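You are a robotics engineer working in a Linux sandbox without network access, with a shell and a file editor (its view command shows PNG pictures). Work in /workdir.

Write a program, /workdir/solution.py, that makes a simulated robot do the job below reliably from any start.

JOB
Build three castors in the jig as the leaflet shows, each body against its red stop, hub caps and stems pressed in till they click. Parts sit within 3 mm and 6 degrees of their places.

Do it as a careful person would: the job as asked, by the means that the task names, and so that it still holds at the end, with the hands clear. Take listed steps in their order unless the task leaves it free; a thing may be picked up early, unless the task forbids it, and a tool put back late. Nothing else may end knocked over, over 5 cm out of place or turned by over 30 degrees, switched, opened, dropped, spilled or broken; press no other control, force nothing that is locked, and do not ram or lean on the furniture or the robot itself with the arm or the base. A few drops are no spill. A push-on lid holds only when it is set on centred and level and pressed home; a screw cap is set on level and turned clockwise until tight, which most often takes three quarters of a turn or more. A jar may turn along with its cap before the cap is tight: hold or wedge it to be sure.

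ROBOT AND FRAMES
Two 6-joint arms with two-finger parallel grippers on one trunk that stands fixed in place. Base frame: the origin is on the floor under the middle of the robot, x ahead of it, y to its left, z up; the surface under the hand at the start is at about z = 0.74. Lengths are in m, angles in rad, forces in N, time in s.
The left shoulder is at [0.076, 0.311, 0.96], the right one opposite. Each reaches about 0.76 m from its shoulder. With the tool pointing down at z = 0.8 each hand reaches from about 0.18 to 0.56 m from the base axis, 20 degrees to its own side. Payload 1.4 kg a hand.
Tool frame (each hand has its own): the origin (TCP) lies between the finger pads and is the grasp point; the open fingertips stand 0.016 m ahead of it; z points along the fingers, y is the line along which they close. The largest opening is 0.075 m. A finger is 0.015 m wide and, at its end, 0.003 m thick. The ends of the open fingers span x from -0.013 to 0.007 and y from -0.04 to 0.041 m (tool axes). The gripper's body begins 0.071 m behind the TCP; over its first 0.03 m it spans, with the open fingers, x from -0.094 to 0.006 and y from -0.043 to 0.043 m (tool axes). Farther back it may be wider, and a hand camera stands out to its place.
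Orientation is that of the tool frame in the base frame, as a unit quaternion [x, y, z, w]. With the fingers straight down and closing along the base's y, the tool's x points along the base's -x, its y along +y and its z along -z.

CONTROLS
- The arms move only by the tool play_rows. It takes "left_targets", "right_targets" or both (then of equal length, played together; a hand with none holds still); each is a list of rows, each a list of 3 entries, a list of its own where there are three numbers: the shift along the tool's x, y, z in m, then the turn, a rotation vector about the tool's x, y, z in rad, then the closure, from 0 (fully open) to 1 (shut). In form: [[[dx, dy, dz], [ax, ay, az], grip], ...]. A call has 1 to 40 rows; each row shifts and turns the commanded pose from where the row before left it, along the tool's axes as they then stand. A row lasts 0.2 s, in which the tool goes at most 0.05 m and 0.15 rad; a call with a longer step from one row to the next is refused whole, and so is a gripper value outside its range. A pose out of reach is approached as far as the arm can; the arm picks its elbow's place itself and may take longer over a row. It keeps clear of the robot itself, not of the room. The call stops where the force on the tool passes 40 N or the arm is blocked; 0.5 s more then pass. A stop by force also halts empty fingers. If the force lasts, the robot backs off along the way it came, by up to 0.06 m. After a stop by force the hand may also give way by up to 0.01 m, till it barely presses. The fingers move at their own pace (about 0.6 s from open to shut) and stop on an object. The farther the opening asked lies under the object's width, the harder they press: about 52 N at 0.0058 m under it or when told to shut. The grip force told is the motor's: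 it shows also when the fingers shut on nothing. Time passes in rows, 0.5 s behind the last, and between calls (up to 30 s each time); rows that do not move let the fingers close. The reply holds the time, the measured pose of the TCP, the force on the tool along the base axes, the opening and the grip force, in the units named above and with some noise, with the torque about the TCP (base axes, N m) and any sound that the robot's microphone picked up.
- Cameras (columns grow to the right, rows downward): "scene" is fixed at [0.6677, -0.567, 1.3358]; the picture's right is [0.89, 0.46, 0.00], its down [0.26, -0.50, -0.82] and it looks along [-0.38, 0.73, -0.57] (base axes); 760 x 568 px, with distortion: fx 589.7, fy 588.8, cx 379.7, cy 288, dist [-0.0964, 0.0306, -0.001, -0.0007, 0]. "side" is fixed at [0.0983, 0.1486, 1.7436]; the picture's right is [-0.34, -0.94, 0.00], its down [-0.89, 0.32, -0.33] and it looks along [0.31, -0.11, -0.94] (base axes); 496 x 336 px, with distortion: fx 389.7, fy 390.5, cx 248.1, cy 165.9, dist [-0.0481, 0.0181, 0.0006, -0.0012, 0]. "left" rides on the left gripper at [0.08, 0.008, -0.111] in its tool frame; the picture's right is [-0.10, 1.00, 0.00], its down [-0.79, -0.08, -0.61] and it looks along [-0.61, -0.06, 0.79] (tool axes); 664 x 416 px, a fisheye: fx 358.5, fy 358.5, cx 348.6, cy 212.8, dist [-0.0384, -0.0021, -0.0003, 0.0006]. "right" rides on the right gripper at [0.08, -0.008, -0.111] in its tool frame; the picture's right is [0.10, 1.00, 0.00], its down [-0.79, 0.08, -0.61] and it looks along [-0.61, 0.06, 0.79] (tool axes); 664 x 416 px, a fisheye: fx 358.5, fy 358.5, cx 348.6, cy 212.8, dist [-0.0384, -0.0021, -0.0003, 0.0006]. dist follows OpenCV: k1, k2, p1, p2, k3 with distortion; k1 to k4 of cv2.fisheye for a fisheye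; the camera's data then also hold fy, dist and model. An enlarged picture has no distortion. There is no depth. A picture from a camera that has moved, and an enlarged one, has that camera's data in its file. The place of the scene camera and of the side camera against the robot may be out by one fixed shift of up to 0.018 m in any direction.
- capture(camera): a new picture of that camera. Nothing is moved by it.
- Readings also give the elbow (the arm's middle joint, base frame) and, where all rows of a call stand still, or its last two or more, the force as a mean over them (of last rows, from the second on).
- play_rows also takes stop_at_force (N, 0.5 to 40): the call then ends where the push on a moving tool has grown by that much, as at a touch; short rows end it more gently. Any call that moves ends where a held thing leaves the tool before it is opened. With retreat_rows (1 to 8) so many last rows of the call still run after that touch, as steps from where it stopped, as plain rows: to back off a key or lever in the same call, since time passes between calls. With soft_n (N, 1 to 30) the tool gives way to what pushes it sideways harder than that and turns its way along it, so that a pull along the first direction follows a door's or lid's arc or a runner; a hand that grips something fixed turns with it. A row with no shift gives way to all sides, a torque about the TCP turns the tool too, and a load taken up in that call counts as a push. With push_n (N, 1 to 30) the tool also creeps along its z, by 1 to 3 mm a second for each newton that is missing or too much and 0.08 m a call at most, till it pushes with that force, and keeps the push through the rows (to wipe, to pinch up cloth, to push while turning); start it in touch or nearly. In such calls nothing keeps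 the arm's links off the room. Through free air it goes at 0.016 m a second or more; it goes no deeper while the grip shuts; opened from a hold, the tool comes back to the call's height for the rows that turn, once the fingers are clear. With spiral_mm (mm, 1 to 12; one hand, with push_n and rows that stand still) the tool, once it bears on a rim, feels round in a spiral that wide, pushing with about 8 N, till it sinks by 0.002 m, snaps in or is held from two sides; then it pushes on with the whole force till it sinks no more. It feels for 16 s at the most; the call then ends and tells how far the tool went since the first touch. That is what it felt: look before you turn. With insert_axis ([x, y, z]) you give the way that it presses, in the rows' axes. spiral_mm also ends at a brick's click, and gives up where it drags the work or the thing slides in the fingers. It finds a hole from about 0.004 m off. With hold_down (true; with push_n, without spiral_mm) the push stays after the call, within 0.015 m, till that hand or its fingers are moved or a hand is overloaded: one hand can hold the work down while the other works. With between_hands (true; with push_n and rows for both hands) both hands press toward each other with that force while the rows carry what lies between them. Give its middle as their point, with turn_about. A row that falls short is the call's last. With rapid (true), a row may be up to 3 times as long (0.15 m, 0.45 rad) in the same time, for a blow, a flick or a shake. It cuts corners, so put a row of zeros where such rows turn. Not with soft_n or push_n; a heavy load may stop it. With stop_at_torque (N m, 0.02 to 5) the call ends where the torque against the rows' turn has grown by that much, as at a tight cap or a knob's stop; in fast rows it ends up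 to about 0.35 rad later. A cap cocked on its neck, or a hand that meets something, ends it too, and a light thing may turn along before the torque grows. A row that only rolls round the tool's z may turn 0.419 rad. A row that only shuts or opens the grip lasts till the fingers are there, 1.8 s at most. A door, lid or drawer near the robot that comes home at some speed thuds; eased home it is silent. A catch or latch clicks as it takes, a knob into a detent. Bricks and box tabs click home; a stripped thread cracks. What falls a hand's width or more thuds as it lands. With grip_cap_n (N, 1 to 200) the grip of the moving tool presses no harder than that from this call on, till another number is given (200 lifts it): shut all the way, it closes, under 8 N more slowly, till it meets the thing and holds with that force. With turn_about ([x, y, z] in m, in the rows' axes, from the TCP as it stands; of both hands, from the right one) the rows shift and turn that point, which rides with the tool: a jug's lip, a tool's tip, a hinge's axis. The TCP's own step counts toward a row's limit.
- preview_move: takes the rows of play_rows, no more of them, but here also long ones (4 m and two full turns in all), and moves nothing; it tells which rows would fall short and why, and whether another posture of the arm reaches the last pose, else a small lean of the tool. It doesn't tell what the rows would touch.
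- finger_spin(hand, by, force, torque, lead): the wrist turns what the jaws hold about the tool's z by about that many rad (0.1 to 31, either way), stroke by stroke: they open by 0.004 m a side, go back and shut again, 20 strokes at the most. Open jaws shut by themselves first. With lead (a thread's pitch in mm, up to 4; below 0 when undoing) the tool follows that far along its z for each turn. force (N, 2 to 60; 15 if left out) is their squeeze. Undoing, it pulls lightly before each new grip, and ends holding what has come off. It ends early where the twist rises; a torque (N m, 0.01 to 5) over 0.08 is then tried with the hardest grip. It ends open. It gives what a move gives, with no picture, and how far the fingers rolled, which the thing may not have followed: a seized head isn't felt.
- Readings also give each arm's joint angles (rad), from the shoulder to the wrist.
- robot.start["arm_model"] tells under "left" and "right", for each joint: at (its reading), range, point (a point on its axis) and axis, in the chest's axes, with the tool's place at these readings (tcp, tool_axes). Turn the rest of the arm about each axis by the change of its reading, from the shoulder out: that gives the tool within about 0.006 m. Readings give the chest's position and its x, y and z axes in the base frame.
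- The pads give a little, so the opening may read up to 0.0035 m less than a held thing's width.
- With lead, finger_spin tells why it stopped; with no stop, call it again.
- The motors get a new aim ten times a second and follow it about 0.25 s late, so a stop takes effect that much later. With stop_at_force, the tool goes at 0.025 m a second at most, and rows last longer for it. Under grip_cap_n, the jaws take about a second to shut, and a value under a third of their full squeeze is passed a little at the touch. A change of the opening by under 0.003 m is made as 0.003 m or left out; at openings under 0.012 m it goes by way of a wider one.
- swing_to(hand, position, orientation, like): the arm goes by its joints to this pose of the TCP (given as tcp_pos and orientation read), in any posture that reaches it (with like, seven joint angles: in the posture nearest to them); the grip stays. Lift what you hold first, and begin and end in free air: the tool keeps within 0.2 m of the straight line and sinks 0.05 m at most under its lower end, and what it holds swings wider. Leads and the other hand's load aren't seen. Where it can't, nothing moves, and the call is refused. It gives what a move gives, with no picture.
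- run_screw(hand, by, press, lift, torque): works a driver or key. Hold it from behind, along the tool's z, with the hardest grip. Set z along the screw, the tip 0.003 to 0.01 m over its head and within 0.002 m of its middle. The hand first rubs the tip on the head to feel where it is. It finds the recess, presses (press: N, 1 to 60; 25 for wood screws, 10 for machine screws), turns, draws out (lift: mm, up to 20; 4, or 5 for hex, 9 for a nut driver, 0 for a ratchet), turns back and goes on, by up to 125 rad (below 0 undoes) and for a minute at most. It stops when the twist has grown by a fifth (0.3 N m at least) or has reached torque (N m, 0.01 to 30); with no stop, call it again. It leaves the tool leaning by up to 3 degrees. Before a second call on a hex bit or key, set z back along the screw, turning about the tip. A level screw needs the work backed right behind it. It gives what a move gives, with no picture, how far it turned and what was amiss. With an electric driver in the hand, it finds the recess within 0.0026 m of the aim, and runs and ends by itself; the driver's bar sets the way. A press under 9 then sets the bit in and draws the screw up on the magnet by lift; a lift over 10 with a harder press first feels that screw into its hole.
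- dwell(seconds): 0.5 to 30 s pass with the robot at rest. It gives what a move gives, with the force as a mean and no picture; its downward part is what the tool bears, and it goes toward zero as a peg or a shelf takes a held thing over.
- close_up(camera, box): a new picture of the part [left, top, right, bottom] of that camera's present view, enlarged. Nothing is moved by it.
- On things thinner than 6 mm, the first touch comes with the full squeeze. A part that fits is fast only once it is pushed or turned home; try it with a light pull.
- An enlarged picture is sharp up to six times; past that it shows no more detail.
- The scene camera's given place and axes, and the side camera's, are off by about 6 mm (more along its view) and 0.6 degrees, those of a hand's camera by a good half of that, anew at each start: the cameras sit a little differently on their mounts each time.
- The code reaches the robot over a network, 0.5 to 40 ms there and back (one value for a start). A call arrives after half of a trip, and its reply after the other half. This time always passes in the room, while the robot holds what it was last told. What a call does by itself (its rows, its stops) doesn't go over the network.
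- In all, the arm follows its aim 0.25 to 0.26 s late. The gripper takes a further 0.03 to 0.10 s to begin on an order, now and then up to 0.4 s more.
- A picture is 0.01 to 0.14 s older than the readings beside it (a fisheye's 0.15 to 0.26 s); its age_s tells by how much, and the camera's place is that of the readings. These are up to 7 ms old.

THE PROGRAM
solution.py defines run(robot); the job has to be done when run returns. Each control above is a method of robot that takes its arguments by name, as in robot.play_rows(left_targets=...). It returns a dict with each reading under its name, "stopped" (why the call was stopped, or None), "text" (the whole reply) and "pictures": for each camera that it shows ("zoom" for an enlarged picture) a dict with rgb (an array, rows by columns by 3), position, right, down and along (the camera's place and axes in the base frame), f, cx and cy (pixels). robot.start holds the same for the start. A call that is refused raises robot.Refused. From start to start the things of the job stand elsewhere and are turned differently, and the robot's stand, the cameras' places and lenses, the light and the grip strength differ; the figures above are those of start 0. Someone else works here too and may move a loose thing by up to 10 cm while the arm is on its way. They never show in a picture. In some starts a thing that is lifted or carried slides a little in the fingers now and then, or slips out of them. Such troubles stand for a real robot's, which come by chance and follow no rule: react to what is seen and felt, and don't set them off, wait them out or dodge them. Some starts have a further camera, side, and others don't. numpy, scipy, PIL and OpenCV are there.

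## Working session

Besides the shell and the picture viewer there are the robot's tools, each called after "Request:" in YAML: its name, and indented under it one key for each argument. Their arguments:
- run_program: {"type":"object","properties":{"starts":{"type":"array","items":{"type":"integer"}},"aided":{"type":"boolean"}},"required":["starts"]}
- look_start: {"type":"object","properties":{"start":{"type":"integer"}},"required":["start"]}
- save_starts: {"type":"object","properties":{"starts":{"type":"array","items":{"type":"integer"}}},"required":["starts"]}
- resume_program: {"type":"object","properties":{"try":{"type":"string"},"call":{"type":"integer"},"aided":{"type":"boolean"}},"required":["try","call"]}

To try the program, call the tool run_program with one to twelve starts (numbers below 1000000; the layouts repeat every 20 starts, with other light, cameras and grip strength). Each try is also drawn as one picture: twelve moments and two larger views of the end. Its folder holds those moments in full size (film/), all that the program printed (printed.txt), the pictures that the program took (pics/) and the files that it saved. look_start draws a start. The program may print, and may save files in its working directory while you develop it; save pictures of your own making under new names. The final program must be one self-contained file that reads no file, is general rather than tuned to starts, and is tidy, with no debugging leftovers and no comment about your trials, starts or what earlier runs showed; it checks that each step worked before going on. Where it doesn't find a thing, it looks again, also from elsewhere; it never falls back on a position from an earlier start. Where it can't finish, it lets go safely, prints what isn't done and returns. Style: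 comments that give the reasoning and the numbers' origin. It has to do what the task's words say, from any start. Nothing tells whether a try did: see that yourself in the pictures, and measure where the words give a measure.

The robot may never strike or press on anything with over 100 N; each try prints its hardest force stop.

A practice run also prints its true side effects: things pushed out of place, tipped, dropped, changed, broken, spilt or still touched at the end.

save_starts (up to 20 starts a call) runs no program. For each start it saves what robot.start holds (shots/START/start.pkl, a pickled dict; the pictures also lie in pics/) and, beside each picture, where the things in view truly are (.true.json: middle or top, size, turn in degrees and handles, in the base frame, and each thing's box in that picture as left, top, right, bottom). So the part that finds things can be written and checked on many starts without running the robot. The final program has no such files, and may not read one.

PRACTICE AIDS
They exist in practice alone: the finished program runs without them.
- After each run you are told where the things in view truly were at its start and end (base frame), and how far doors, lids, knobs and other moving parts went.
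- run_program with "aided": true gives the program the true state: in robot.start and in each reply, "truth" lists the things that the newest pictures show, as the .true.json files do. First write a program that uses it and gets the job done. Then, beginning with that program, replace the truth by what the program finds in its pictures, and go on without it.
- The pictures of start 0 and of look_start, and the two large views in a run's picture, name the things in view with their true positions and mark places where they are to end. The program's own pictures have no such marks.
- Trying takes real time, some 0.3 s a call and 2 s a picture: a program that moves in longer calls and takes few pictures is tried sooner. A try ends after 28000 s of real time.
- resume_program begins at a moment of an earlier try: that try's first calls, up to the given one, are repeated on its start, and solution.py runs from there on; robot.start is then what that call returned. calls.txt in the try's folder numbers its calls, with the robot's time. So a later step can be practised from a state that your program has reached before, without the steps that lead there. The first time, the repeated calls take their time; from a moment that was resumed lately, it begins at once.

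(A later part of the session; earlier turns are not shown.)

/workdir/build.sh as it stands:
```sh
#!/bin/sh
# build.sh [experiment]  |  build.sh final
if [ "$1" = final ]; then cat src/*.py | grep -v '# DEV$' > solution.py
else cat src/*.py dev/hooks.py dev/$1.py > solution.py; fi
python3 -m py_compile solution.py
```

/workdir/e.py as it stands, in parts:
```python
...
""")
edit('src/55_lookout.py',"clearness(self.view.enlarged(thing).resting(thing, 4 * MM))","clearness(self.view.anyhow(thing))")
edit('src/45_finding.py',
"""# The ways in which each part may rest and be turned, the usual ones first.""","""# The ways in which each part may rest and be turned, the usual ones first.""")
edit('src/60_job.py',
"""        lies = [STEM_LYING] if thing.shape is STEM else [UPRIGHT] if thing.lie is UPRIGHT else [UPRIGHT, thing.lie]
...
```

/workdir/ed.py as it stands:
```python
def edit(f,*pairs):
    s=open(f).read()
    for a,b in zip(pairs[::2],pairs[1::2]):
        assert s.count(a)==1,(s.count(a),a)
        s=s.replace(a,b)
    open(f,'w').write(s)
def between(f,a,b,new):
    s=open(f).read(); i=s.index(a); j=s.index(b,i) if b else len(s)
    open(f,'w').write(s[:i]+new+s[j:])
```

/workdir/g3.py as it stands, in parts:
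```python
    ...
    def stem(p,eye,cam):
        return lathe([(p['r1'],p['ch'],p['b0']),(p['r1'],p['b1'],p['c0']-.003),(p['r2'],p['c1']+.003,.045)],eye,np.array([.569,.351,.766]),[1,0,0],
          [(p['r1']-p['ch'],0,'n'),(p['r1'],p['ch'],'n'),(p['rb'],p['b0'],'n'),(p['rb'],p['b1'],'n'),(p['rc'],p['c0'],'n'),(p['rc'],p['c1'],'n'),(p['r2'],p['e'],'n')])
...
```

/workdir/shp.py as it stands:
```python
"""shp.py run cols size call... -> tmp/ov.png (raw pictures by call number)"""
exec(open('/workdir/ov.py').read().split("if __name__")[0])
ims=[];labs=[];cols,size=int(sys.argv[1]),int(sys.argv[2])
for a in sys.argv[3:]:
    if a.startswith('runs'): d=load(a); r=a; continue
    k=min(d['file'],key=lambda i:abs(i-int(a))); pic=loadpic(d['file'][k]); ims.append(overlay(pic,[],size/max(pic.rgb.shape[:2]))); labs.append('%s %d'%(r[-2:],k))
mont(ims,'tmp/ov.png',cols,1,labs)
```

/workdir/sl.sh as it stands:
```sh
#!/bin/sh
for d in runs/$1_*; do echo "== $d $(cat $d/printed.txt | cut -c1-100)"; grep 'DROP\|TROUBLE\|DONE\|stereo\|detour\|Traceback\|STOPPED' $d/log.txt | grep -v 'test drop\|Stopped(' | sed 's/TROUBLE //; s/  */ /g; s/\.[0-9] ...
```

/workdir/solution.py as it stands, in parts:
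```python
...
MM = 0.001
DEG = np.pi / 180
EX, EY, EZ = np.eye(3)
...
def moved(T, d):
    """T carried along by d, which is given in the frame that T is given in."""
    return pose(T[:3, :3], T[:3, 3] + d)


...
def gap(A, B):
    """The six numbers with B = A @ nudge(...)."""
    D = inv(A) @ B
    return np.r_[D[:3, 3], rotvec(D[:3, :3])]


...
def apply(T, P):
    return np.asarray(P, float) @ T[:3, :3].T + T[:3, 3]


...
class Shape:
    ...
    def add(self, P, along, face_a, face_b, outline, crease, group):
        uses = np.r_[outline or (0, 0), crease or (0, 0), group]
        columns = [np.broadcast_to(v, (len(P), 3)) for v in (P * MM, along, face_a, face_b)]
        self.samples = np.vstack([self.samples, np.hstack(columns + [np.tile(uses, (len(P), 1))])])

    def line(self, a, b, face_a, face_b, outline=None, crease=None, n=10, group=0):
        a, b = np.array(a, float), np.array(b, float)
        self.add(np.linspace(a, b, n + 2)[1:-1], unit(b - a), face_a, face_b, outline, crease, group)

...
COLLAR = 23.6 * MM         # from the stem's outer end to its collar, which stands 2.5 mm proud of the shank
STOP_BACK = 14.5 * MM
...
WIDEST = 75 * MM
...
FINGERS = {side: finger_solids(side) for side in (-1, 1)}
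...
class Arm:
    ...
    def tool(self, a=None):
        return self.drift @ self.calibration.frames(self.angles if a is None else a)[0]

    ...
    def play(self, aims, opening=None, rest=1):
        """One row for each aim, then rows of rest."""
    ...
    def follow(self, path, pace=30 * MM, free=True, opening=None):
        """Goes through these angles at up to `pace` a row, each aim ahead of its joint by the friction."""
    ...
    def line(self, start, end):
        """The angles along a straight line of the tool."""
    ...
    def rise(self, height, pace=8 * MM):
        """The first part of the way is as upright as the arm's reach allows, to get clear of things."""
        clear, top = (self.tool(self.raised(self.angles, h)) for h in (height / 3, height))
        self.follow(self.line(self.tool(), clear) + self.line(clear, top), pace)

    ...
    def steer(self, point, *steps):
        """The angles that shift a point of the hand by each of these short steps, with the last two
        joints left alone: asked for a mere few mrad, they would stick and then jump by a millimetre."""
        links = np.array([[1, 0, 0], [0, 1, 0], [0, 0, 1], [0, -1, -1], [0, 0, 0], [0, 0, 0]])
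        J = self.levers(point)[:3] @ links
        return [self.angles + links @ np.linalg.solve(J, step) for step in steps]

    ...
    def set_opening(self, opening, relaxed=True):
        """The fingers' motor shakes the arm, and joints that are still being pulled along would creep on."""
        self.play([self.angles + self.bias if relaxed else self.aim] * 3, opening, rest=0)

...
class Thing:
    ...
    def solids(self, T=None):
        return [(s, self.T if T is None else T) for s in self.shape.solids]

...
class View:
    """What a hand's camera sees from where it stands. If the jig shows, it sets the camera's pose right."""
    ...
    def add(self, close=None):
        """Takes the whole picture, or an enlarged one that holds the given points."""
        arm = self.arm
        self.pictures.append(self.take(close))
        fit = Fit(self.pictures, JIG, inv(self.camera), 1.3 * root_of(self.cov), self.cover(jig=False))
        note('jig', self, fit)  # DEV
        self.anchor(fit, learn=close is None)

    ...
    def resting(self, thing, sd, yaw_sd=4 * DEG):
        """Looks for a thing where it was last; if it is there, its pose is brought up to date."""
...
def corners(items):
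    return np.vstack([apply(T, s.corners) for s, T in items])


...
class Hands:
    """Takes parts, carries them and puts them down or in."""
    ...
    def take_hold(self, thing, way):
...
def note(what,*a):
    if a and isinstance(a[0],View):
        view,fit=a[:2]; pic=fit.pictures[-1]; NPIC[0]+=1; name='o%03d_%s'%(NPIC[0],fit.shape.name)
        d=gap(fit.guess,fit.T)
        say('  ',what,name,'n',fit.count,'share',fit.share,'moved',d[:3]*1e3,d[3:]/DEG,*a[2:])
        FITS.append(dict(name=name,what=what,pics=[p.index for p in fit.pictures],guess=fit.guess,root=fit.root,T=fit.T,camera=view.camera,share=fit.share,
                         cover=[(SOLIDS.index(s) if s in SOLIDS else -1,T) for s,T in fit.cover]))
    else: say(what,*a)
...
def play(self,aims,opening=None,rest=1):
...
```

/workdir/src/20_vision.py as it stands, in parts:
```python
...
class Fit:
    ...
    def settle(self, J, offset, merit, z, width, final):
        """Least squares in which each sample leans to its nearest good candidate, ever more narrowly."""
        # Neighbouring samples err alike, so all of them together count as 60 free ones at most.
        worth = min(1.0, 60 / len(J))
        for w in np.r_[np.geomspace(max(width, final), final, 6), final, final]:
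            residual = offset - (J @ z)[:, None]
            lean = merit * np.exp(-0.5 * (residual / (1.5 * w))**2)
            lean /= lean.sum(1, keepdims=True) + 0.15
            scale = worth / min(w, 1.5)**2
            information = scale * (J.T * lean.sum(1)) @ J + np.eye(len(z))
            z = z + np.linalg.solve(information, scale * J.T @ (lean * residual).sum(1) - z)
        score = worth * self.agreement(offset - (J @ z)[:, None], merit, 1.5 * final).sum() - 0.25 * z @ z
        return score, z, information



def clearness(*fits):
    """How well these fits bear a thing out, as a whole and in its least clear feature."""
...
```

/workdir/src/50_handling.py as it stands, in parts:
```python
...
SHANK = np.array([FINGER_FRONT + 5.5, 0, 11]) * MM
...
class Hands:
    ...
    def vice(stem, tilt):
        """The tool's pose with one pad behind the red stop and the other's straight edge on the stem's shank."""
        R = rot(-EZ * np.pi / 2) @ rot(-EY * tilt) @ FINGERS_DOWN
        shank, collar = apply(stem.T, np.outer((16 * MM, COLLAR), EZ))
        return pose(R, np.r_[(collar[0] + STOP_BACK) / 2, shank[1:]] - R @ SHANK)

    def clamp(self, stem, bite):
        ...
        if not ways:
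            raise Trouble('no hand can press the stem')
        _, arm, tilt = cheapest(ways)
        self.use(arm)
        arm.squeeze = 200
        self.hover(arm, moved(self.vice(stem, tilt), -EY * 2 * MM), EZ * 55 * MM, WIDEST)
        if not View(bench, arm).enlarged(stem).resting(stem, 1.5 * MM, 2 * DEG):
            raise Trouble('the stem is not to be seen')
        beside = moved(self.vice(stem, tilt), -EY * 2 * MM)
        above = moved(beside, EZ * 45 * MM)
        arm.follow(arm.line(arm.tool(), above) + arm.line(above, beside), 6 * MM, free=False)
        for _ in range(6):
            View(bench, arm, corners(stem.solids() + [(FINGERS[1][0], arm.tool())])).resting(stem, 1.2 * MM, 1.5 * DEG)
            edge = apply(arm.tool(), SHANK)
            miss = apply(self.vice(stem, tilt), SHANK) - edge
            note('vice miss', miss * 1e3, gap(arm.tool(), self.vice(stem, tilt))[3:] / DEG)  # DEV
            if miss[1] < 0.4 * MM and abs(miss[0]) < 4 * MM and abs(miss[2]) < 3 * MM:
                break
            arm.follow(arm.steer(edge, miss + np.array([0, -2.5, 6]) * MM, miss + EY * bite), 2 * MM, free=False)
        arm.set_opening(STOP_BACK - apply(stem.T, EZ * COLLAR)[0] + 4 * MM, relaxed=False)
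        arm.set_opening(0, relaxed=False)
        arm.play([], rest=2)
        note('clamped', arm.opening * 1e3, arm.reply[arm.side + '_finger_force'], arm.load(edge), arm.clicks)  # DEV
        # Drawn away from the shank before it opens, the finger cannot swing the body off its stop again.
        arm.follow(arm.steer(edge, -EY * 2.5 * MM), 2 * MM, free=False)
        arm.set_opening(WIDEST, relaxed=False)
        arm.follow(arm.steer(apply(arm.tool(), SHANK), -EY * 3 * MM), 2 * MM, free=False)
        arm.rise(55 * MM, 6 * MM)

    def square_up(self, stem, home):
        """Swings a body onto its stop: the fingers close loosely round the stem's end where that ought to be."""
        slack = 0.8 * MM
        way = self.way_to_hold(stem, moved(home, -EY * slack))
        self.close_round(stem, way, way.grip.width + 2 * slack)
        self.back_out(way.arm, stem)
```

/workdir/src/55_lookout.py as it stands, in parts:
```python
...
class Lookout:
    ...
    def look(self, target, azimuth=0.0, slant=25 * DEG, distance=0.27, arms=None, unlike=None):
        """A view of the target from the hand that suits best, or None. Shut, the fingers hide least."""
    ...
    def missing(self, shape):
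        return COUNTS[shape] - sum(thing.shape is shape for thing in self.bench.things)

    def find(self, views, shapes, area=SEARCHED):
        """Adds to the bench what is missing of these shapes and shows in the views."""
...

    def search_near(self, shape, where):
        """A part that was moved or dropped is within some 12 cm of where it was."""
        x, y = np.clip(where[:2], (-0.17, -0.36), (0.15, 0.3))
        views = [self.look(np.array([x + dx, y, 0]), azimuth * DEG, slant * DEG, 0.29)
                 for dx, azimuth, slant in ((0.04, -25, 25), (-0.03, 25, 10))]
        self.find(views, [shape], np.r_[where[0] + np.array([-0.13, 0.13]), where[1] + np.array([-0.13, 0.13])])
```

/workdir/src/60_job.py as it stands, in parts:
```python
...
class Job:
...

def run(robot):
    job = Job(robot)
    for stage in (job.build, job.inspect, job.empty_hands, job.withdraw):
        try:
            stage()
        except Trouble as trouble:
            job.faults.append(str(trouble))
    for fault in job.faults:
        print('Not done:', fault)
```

View /workdir/tmp/ov.png

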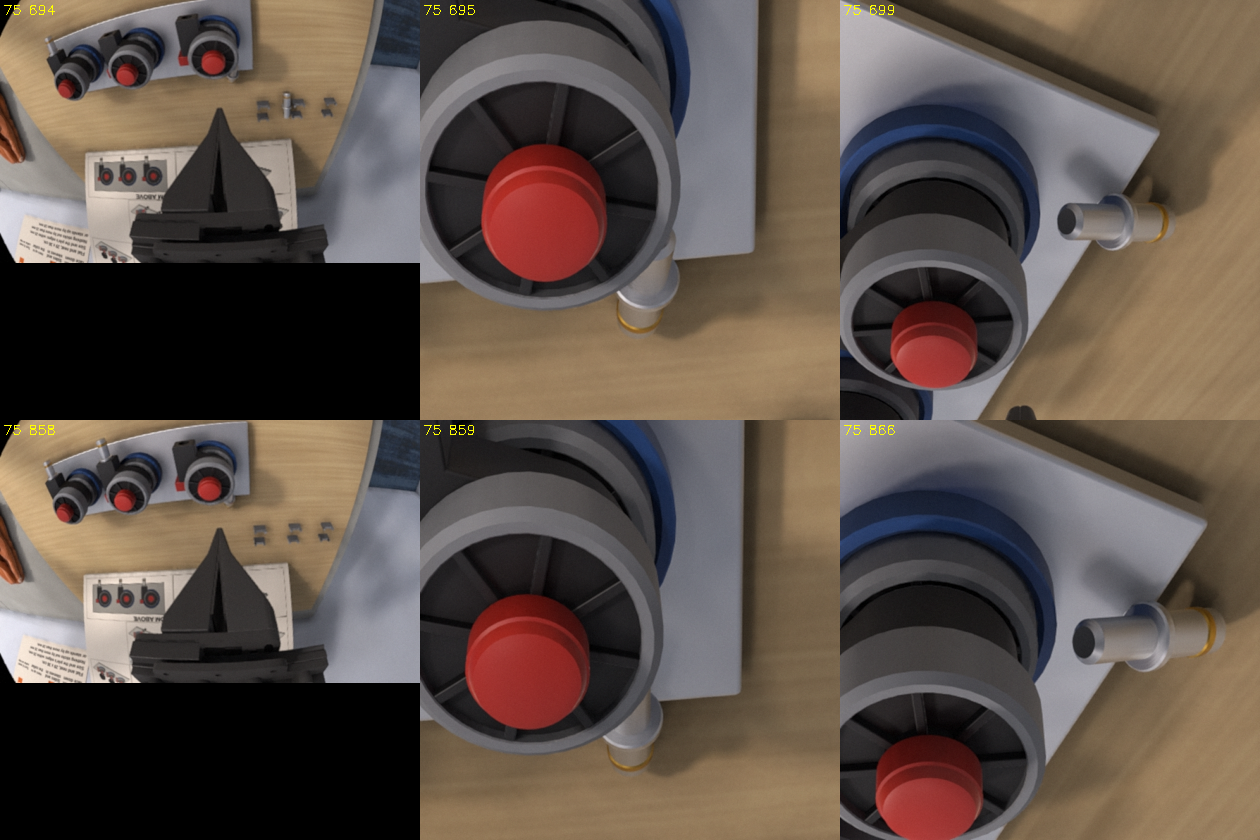

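```bash
cd /workdir && python3 - <<'E'
from ed import *
between('src/55_lookout.py',"    def search_near(",None,'''    def search_near(self, shape, where):
        """A part that was moved or dropped is within some 12 cm of where it was. Behind a castor,
        it shows only from the side."""
        x, y = np.clip(where[:2], (-0.17, -0.36), (0.15, 0.3))
        area = np.add.outer(where[:2], (-0.13, 0.13)).ravel()
        for sides in (((0.04, -25, 25), (-0.03, 25, 10)), ((0.05, -80, 20),), ((0.05, 80, 20),)):
            if self.missing(shape):
                self.find([self.look(np.array([x + dx, y, 0]), azimuth * DEG, slant * DEG, 0.29)
                           for dx, azimuth, slant in sides], [shape], area)
''')
E
./build.sh x1; cat >> solution.py <<'E'
RESUME=('/workdir/runs/037_start75',709)
_pk=Hands.pick
def pick2(self,thing,way):
    if len(REC)>700: self.take_hold(thing,way); way.arm.rise(25*MM)
    else: _pk(self,thing,way)
Hands.pick=pick2
E
```

```text
(no output)
```

Request:
resume_program:
  try: "037_start75"
  call: 709
  aided: true

```text
start 75: the program ran to its end; ended at 1544 s after 173 calls; force stops 0; side effects: none; picture: runs/042_start75/film.png
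truly, at the start (base frame, m): castor axle middle [0.505, -0.132, 0.78], turned 106.0 degrees; castor wheel middle [0.279, 0.415, 0.757], turned -90.0 degrees; castor wheel middle [0.279, 0.335, 0.757], turned -90.0 degrees; castor body middle [0.289, -0.062, 0.758], turned -90.0 degrees; castor axle middle [0.308, -0.146, 0.78], turned -27.0 degrees; castor wheel middle [0.359, 0.415, 0.757], turned -90.0 degrees; castor wheel middle [0.359, 0.335, 0.757], turned -90.0 degrees; castor body middle [0.379, -0.062, 0.758], turned -90.0 degrees; castor axle middle [0.233, 0.03, 0.78], turned 174.0 degrees; castor wheel middle [0.465, 0.447, 0.757], turned -144.0 degrees; castor wheel middle [0.439, 0.335, 0.757], turned -90.0 degrees; castor body middle [0.469, -0.062, 0.758], turned -90.0 degrees; hub cap middle [0.529, 0.19, 0.755], turned -90.0 degrees; castor stem middle [0.521, 0.406, 0.766], turned -90.0 degrees; hub cap middle [0.529, 0.13, 0.755], turned -90.0 degrees; castor stem middle [0.521, 0.351, 0.766], turned -90.0 degrees
truly, at the end (base frame, m): castor axle middle [0.399, 0.235, 0.79], turned 141.0 degrees; castor wheel middle [0.4, 0.145, 0.805], turned -163.0 degrees; castor wheel middle [0.399, 0.235, 0.805], turned -152.0 degrees; castor body middle [0.389, 0.228, 0.788], turned -90.0 degrees; castor axle middle [0.399, 0.055, 0.79], turned -1.0 degrees; castor wheel middle [0.399, 0.145, 0.77], turned -175.0 degrees; castor wheel middle [0.399, 0.235, 0.77], turned -150.0 degrees; castor body middle [0.389, 0.048, 0.788], turned -90.0 degrees; castor axle middle [0.4, 0.145, 0.79], turned -174.0 degrees; castor wheel middle [0.399, 0.056, 0.805], turned 174.0 degrees; castor wheel middle [0.399, 0.055, 0.77], turned -161.0 degrees; castor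 body middle [0.39, 0.138, 0.788], turned -91.0 degrees; hub cap middle [0.399, 0.055, 0.821], turned -98.0 degrees; castor stem middle [0.356, 0.123, 0.788], turned 89.0 degrees; hub cap middle [0.399, 0.235, 0.821], turned -42.0 degrees; castor stem middle [0.356, 0.212, 0.788], turned 90.0 degrees
```

```bash
cd /workdir && cat runs/042_start75/printed.txt; grep -v '   jig\|   fit\|   held\|line up\|tried\|press\|landed\|vice miss\|pick miss' runs/042_start75/log.txt | awk '$1>709' | awk '!/candidate/ || $5>0.3' | cut -c1-110 | head -50
```

```text
711 candidate stem 0.30 0.39 [-38.  62.  16.] 90.00
711 candidate stem 0.28 0.55 [ 56. -38.   5.] 92.56
711 candidate stem 0.27 0.33 [-41. -33.  16.] 84.00
711 candidate stem 0.27 0.49 [ 53. 147.   5.] -79.01
711 candidate stem 0.25 0.42 [ 99. 173.   5.] -36.00
714 confirm stem 0.04 [ 56. -38.   5.]
715 guess 0.41 [32.26  3.41 30.16] [ 0.38 -0.62 -0.69]
718 stereo 0.26 0.00 0.26 [25.66 16.18 46.11] [-0.22  0.41  0.88] False
721 confirm stem 0.01 [ 53. 147.   5.]
722 guess 0.21 [58.15 94.64  3.38] [-0.26  0.92  0.28]
725 confirm stem 0.00 [-38.  62.  16.]
726 guess 0.43 [-30.07  72.96  23.74] [-0.43  0.51  0.74]
729 stereo 0.43 0.43 0.18 [-26.63  81.23  29.37] [-0.45  0.58  0.68] False
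731 candidate stem 0.28 0.34 [20. 91. 27.] 0.00
731 candidate stem 0.22 0.38 [  7. 116.  27.] 0.00
732 confirm stem 0.00 [20. 91. 27.]
733 guess 0.44 [ 3.02 86.06 24.78] [0.98 0.08 0.17]
736 stereo 0.37 0.39 0.36 [ 49.2  104.96  13.55] [-0.92 -0.06  0.39] False
739 confirm stem 0.48 [  8. 110.  27.]
740 guess 0.53 [ 40.96 105.7   11.95] [-0.63  0.02  0.77]
743 stereo 0.48 0.54 0.45 [ 32.36 108.85  18.23] [ 1.   -0.03 -0.03] False
743 candidate stem 0.35 0.49 [ 73. 103.   5.] 154.82
743 candidate stem 0.22 0.34 [-37.  78.  16.] 95.30
746 confirm stem 0.25 [ 73. 103.   5.]
747 guess 0.60 [ 69.46 105.98   4.53] [-0.83  0.11  0.55]
750 stereo 0.67 0.61 0.71 [ 50.91 108.27  16.66] [-0.83  0.11  0.54] False
750 ways stem 1 2.81 left 2
759 shut 9.70 50.00
778 home -2.17 [ 0.77 -0.26 -2.3 ]
784 sitting stem 0.70 [-4.21 -1.59  0.11] 1.21 0.01
795 TEXT heard: snap
796 clamped 55.90 49.90 [ 0.11  0.52 -2.6 ] 5
800 DONE stem 1 1402.90
800 ways stem 2 inf None 1
800 detour 9.75 left [ 69.15 106.81   3.66] [-102.94   30.89    0.  ] -120.00 False
809 shut 9.70 49.80
815    slid? o2262_stem n 164 share 0.61 moved [ 0.11  0.05 -0.12] [ 0.02 -0.01  0.  ] 0.54 0.44 [ 0.07 -0.34 
816 set down 1.39 [ 1.44  0.94 -5.45]
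819 ways stem 2 3.15 left 1
827 shut 9.40 49.80
840 home -1.95 [ 0.35 -0.19 -1.12]
846 sitting stem 0.69 [-3.38 -0.79 -0.35] 2.31 -0.01
855 TEXT heard: snap
856 clamped 55.90 49.90 [ 0.02  0.42 -2.94] 6
860 DONE stem 2 1515.70
863 off stop 0.72 [-0.15  1.64  0.46] -1.72
870 shut 13.10 0.00
875 off stop 0.72 [-0.08  0.34  0.58] 0.14
878 off stop 0.71 [0.27 0.83 0.46] -1.03
881 off stop 0.66 [ 0.44 -0.01  0.07] -0.07
```

View /workdir/runs/042_start75/film.png

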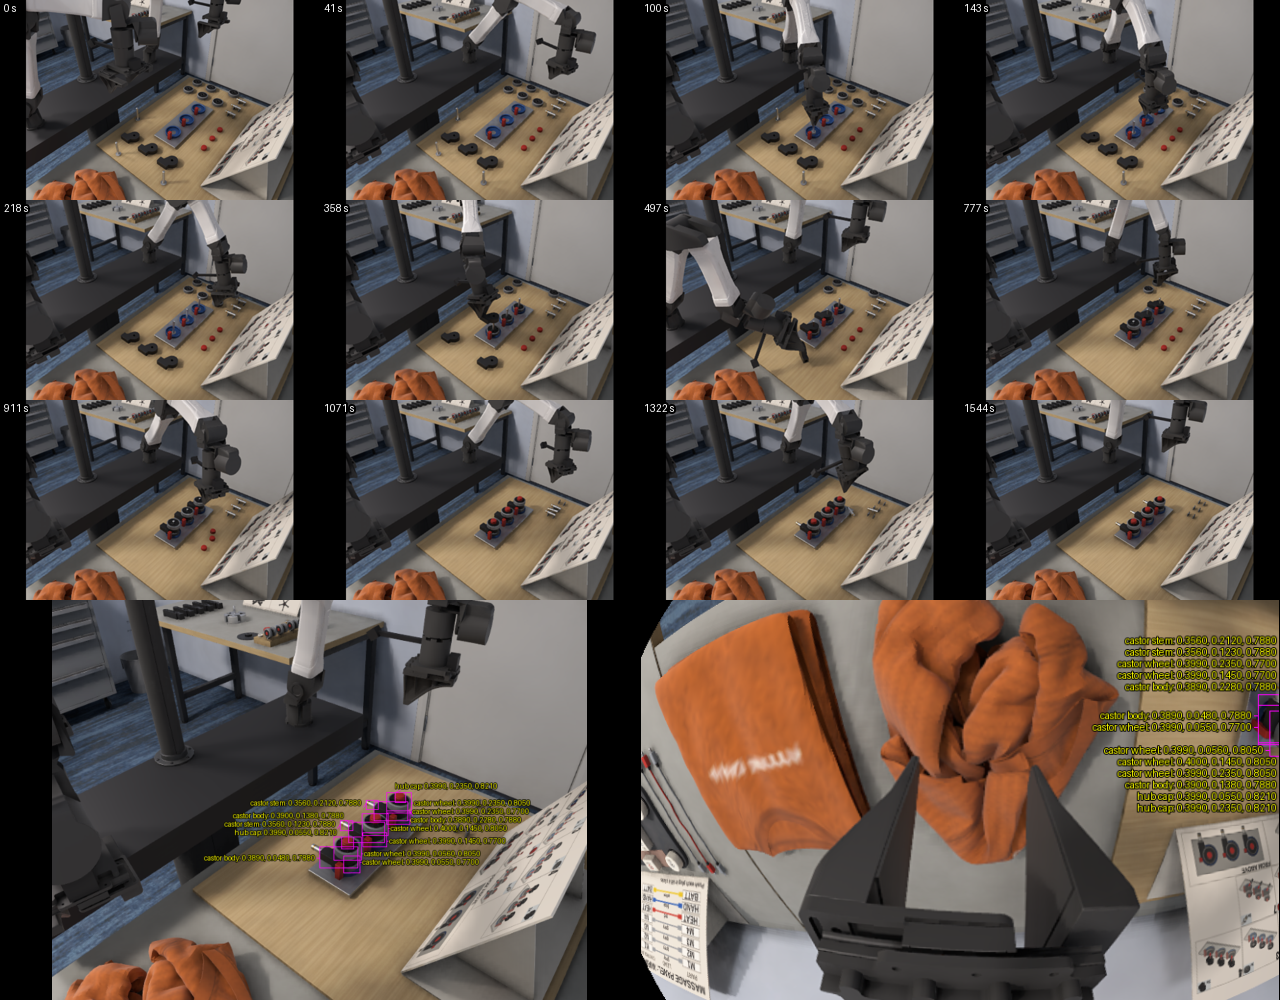

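```bash
cd /workdir && ./sl.sh 037 100 | sed -n '/start77/,$p' | head -50; cat runs/037_start77/printed.txt
```

```text
== runs/037_start77 Not done: castor 2 lacks its body and all after it: no body is to be found
Not done: castor 3 lacks its body and all after it: no body is to be found
 52 stereo 0.38 0.24 0. [117. 206. 32.46] [-0. -0. 0.98] False
 64 stereo 0.60 0.51 0. [ 96. -353. 1.28] [ 0. -0. -0. ] True
a0 a1 
109 detour 10.31 right [ 94.61 -322. 1.45] [-115. -106. 0. ] 90. False
121 STOPPED stopped in row 12 (right hand): the held thing left the tool; the commanded pose is now 
128 detour 10.12 left [ 43.6 -281. 8.75] [-115. 26. 0. ] -90. False
a2 
175 Lost('a wheel is not where it was')
204 STOPPED stopped in row 16 (left hand): the held thing left the tool; the commanded pose is now t
214 Lost('a wheel is not where it was')
229 DROP wheel at [ 50.22 143.13 88.67]
w0 w1 w2 
318 DROP body at [ -1.5 -150.72 70.96]
b0 
362 DROP body at [ 4.25 -19.8 98. ]
398 stereo 0.34 0.21 0. [-23. -40. 38.17] [-0. -0. -0.24] False
411 DROP body at [-25.27 -86.07 94.14]
425 stereo 0.69 0.69 0. [ -72. -145. 15.17] [-0. -0. 0.98] False
454 stereo 0.37 0.17 0. [-25. -39. 45.17] [-0. -0. -0.15] False
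458 detour 3.96 left [ -60.85 -137. 8.69] [ -6. -203. 0. ] -30. True
510 Lost('a body is not where it was')
539 stereo 0.34 0.24 0. [-22. -41. 44.46] [-0. -0. -0.21] False
546 stereo 0.27 0.15 0. [ 15. -11. 37.18] [0. 0. 0. ] True
553 stereo 0.25 0.10 0. [-29. -16. 34.18] [ 0. -0. 0.33] False
660 stereo 0.45 0.33 0. [18. -8. 37.18] [0. 0. 0. ] True
667 stereo 0.26 0.19 0. [-202. -16. 29.81] [ 0. -0. 0.15] False
729 stereo 0.22 0.03 0. [223. 214. 25.85] [ 0. 1. -0.03] False
737 Trouble('no clear way for the hand')
836 stereo 0.44 0.31 0. [18. -7. 37.18] [0. 0. 0. ] True
843 stereo 0.25 0.07 0. [-203. 14. 44.33] [0. 0. 0.55] False
848 stereo 0.35 0.22 0. [-199. 22. 11. ] [ 1. -0. 0.01] False
912 stereo 0.24 0.08 0. [215. 215. 35. ] [ 0. 1. -0.02] False
921 DROP wheel at [ 52.62 223.75 68.93]
w0 c0 
984 DROP stem at [ 67.43 49.13 108.57]
1000 stereo 0.50 0.50 0. [-9. -6. 10.38] [-0. -0. 0.75] False
1014 DROP stem at [ 35.7 2.19 111.32]
1028 stereo 0.39 0.36 0. [ 43. -98. 27. ] [ 0. 0. -0.31] False
1042 DROP stem at [ 93.97 258.04 46. ]
s0 
Not done: castor 2 lacks its body and all after it: no body is to be found
Not done: castor 3 lacks its body and all after it: no body is to be found
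```

```bash
cd /workdir && python3 shp.py 3 420 runs/037_start77 398 454 510 546 553 660; grep -v '   jig\|   fit\|line up\|landed' runs/037_start77/log.txt | awk '$1>=490 && $1<=511' | cut -c1-130 | tail -22
```

```text
492    held o1928_body n 250 share 0.60 moved [-0.1   0.69  0.06] [0.18 0.6  0.59] 0.60
494    held o1931_body n 171 share 0.78 moved [0.43 0.26 0.01] [ 0.1  -0.29  0.5 ] 0.78
496    held o1933_body n 169 share 0.79 moved [0.1  0.01 0.06] [-0.03 -0.06 -0.03] 0.79
498    held o1935_body n 168 share 0.78 moved [ 0.05 -0.06 -0.03] [ 0.02  0.02 -0.06] 0.78
500    held o1937_body n 168 share 0.78 moved [ 0.02 -0.02 -0.02] [ 0.01 -0.01 -0.03] 0.78
501 tried [0. 0. 0.] 0 7.64 [ 1.63  0.15 -2.54]
502 home -20.65 [ 16.61   1.32 -21.01]
507 sitting body 0.21 [ 0.24  1.24 -2.75] 0.99 -1.16
507 sitting body 0.19 [ 0.28  1.94 -2.6 ] 2.21 0.26
507 sitting body 0.14 [-0.05  0.27 12.58] 1.11 -1.38
507 sitting body 0.32 [ 0.57 -0.33 22.13] 1.77 2.70
507 sitting body 0.50 [ 0.32 -0.18 22.61] 4.20 2.69
510 TROUBLE Lost('a body is not where it was')
```

View /workdir/tmp/ov.png

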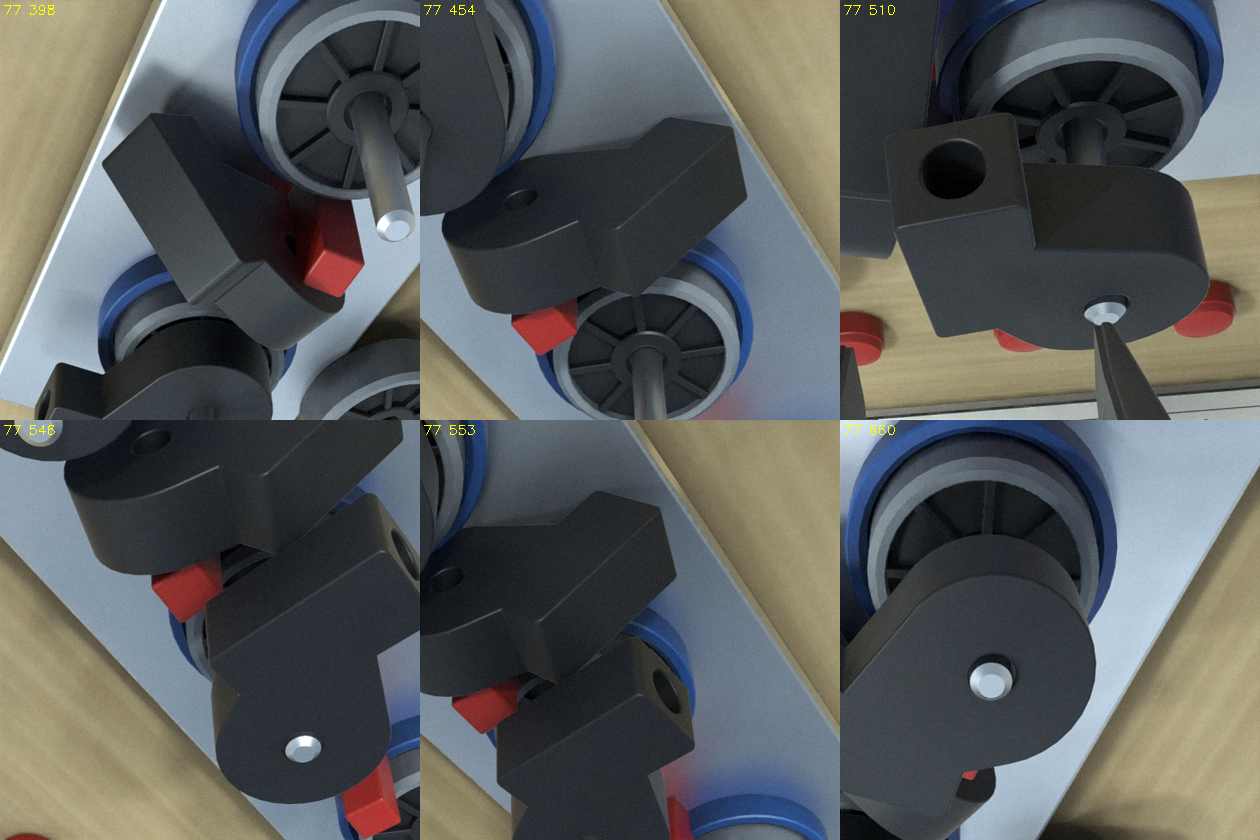

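```bash
cd /workdir && python3 - <<'E'
from ed import *
f='src/50_handling.py'
between(f,"        beside = moved(self.vice(stem, tilt), -EY * 2 * MM)\n","    def square_up(",'''        beside = moved(self.vice(stem, tilt), -EY * 2 * MM)
        above = moved(beside, EZ * 45 * MM)
        try:
            arm.follow(arm.line(arm.tool(), above) + arm.line(above, beside), 6 * MM, free=False)
            self.lay_on_shank(arm, stem, tilt, bite)
            arm.set_opening(STOP_BACK - apply(stem.T, EZ * COLLAR)[0] + 4 * MM, relaxed=False)
            arm.set_opening(0, relaxed=False)
            arm.play([], rest=2)
            note('clamped', arm.opening * 1e3, arm.reply[arm.side + '_finger_force'], arm.clicks)  # DEV
            # Drawn away from the shank before it opens, the finger cannot swing the body off its stop again.
            arm.follow(arm.steer(apply(arm.tool(), SHANK), -EY * 2.5 * MM), 2 * MM, free=False)
        finally:
            arm.set_opening(WIDEST, relaxed=False)
            arm.follow(arm.steer(apply(arm.tool(), SHANK), -EY * 3 * MM), 2 * MM, free=False)
            arm.rise(55 * MM, 6 * MM)

    def lay_on_shank(self, arm, stem, tilt, bite):
        """Moves the open vice sideways until its finger touches the stem, aiming `bite` beyond that."""
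        for _ in range(6):
            view = View(self.bench, arm, corners(stem.solids() + [(FINGERS[1][0], arm.tool())]))
            view.resting(stem, 1.2 * MM, 1.5 * DEG)
            edge = apply(arm.tool(), SHANK)
            miss = apply(self.vice(stem, tilt), SHANK) - edge
            note('vice miss', miss * 1e3, gap(arm.tool(), self.vice(stem, tilt))[3:] / DEG)  # DEV
            if miss[1] < 0.4 * MM and abs(miss[0]) < 4 * MM and abs(miss[2]) < 3 * MM:
                return
            arm.follow(arm.steer(edge, miss + np.array([0, -2.5, 6]) * MM, miss + EY * bite), 2 * MM, free=False)

''')
between('src/60_job.py',"def run(robot):",None,'''def run(robot):
    job = Job(robot)
    stages = {'building the castors': job.build, 'the last check': job.inspect,
              'putting down what is held': job.empty_hands, 'drawing the hands back': job.withdraw}
    for name, stage in stages.items():
        try:
            stage()
        except (Trouble, np.linalg.LinAlgError) as trouble:
            job.faults.append(f'{name}: {trouble}')
    for fault in job.faults:
        print('Not done:', fault)
''')
edit('src/20_vision.py',"        return score, z, information\n\n\n\n","        return score, z, information\n\n\n")
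E
./build.sh final && awk 'length>120{n++} length>130{m++} END{print n,m,NR}' solution.py; python3 -m pyflakes solution.py 2>&1 | head; python3 -m pycodestyle --version 2>&1 | head -1; grep -n 'note\b' solution.py; for f in src/*.py; do grep -v '# DEV$' $f | awk -v f=$f 'length>120{print substr(f,5,2)": "$0}'; done
```

```text
32 7 2353
python3.13: No module named pyflakes
python3.13: No module named pycodestyle
10:                                     for t in (a, a + np.pi / 6)])) for a in np.arange(12) * np.pi / 6 for y in (-90, 0, 90)]
10:     rings = [[(x, side * y, z) for x in (FINGER_FRONT, back) for y in (pad, outside)] for z, back, pad, outside in FINGER]
20:     return float(min([borne.mean()] + [1.6 * borne[groups == g].mean() for g in set(groups) if (groups == g).sum() > 7]))
30:         steps = (np.outer(np.sin(slopes), turret[:, 0]) + np.outer(np.cos(slopes), EZ)) * np.c_[[self.upper, self.fore, self.link]]
30:         self.clicks += sum(line.startswith('heard') and ('snap' in line or 'click' in line) for line in reply['text'].splitlines())
30:         self.read_pose = pose(Rotation.from_quat(reply[self.side + '_orientation']).as_matrix(), reply[self.side + '_tcp_pos'])
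30:                 row = (gap(self.command, start @ nudge(step * k / parts)) / ROW_UNITS).round() * ROW_UNITS * (aim is not self.aim)
30:             self.read(self.call('play_rows', **{self.side + '_targets': rows[first:first + 40]}, grip_cap_n=self.squeeze))
30:         return np.sort(np.outer((-1, 1), FRICTION + RUBBING * np.abs(weight)) - DROOP * weight / STIFFNESS + self.habit, 0)
40: LEAFLET = Solid(MM * np.array([(x, y, z) for y in (-220, 215) for x, z in ((200, 0), (410, 0), (410, 330), (380, 330))]), 15 * MM)
40:         return norm(T[:3, 3]) < 0.33 and count > 0.8 * len(visible_edges(self.pictures[0], thing.shape, T, [], -500)[0]) > 0
40:             root = back @ spread(np.array([1.2 * scale, 0.4, 1.2 * scale]) * MM, np.array([min(scale, 1), 2 * scale, min(scale, 1)]) * DEG)
40:         return [item for t in self.standing() for item in t.solids()] + [(s, np.eye(4)) for s in JIG.rings + JIG.solids[1:] + [LEAFLET]]
40:             samples = [a for p, q in zip(path, path[1:]) for a in np.linspace(p, q, int(np.abs(q - p).max() / 0.03) + 2)[1:]]
40:                 spare = min(spare, clearance(self.hand(arm, T, widest), obstacles, wanted) - wanted, arm.linkage.off_body(a) - wanted)
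45:     inside, outside = (cv2.remap(log, pixels + np.float32(side * normal), None, cv2.INTER_NEAREST, borderValue=[np.nan] * 3)
45:     shares = [(merit[:, part].sum(1) + 0.2) / (sight[:, part].sum(1) + 1) for part in (group == 0, group > 0) if part.any()]
45:     tiles = [np.s_[i:i + TILE, j:j + TILE] for i in range(0, grid.shape[0], TILE) for j in range(0, grid.shape[1], TILE)]
45:                 found = outline_scores(view, log, shape, flat(*c, yaw) @ centring @ lie, (grid[tile] - c).reshape(-1, 3))
50:     along = [Grip(shift(0, -23 * MM, 0) @ before(-26.1, tilt), 21.8, ((tilt - 26) / 18)**2) for tilt in (4, 11, 18, 25, 32, 39)]
50:     others += [inv(CAP_ON_SIDE) @ flat(4.5 * MM, 0, 0, way) @ pinch(tilt, 6) for way in (0, np.pi) for tilt in (0, 20, 40)]
50:                    + [Grip(pinch(tilt, 22, 5), 8, 1 + abs(abs(tilt) - 96) / 15) for tilt in (96, -96, 84, -84, 110, -110, 122, -72)]),
50:                 costs = [(self.hold_cost(arm, tool, opening, bend, obstacles, approach), tool) for tool in tools if tool[2, 2] < -0.3]
50:         return cheapest([Way(cost + end[arm, grip][0] + 0.3 * (arm is not self.working), arm, grip, tool, end[arm, grip][1])
50:             if other is not thing and other.nest is None and norm(other.middle() - thing.middle()) < 0.15 and view.shows(other):
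50:             arm.follow(arm.steer(mouth, 0.4 * miss + seat.direction * (trial - self.depth(arm, seat))), 1.2 * MM, free=False)
50:         down, home = (self.bringing(arm, arm.tool(), T) for T in (moved(seat.turned @ end, -seat.direction * 4 * MM), end))
55:         options = [(*self.viewpoint(arm, target, distance, azimuth, slant, unlike), arm) for arm in arms or self.bench.arms]
55:                     views.append(self.look(np.array([x, y, 0]) * MM, (azimuth + turn) * DEG, (slant + more) * DEG, 0.28, [arm]))
60: STEPS = [(AXLE, PLATE), (WHEEL, LEVELS[0]), (BODY, LEVELS[1]), (WHEEL, LEVELS[2]), (CAP, LEVELS[3] + 1.2 * MM), (STEM, None)]
60:             way, thing = min(((hands.transfer(takes, ends), t) for t, takes, ends in loose), key=lambda option: option[0].cost)
60:             route = cheapest([(*self.detour(t, takes, ends), t) for t, takes, ends in loose]) if way.cost > 7 else (np.inf,)
```

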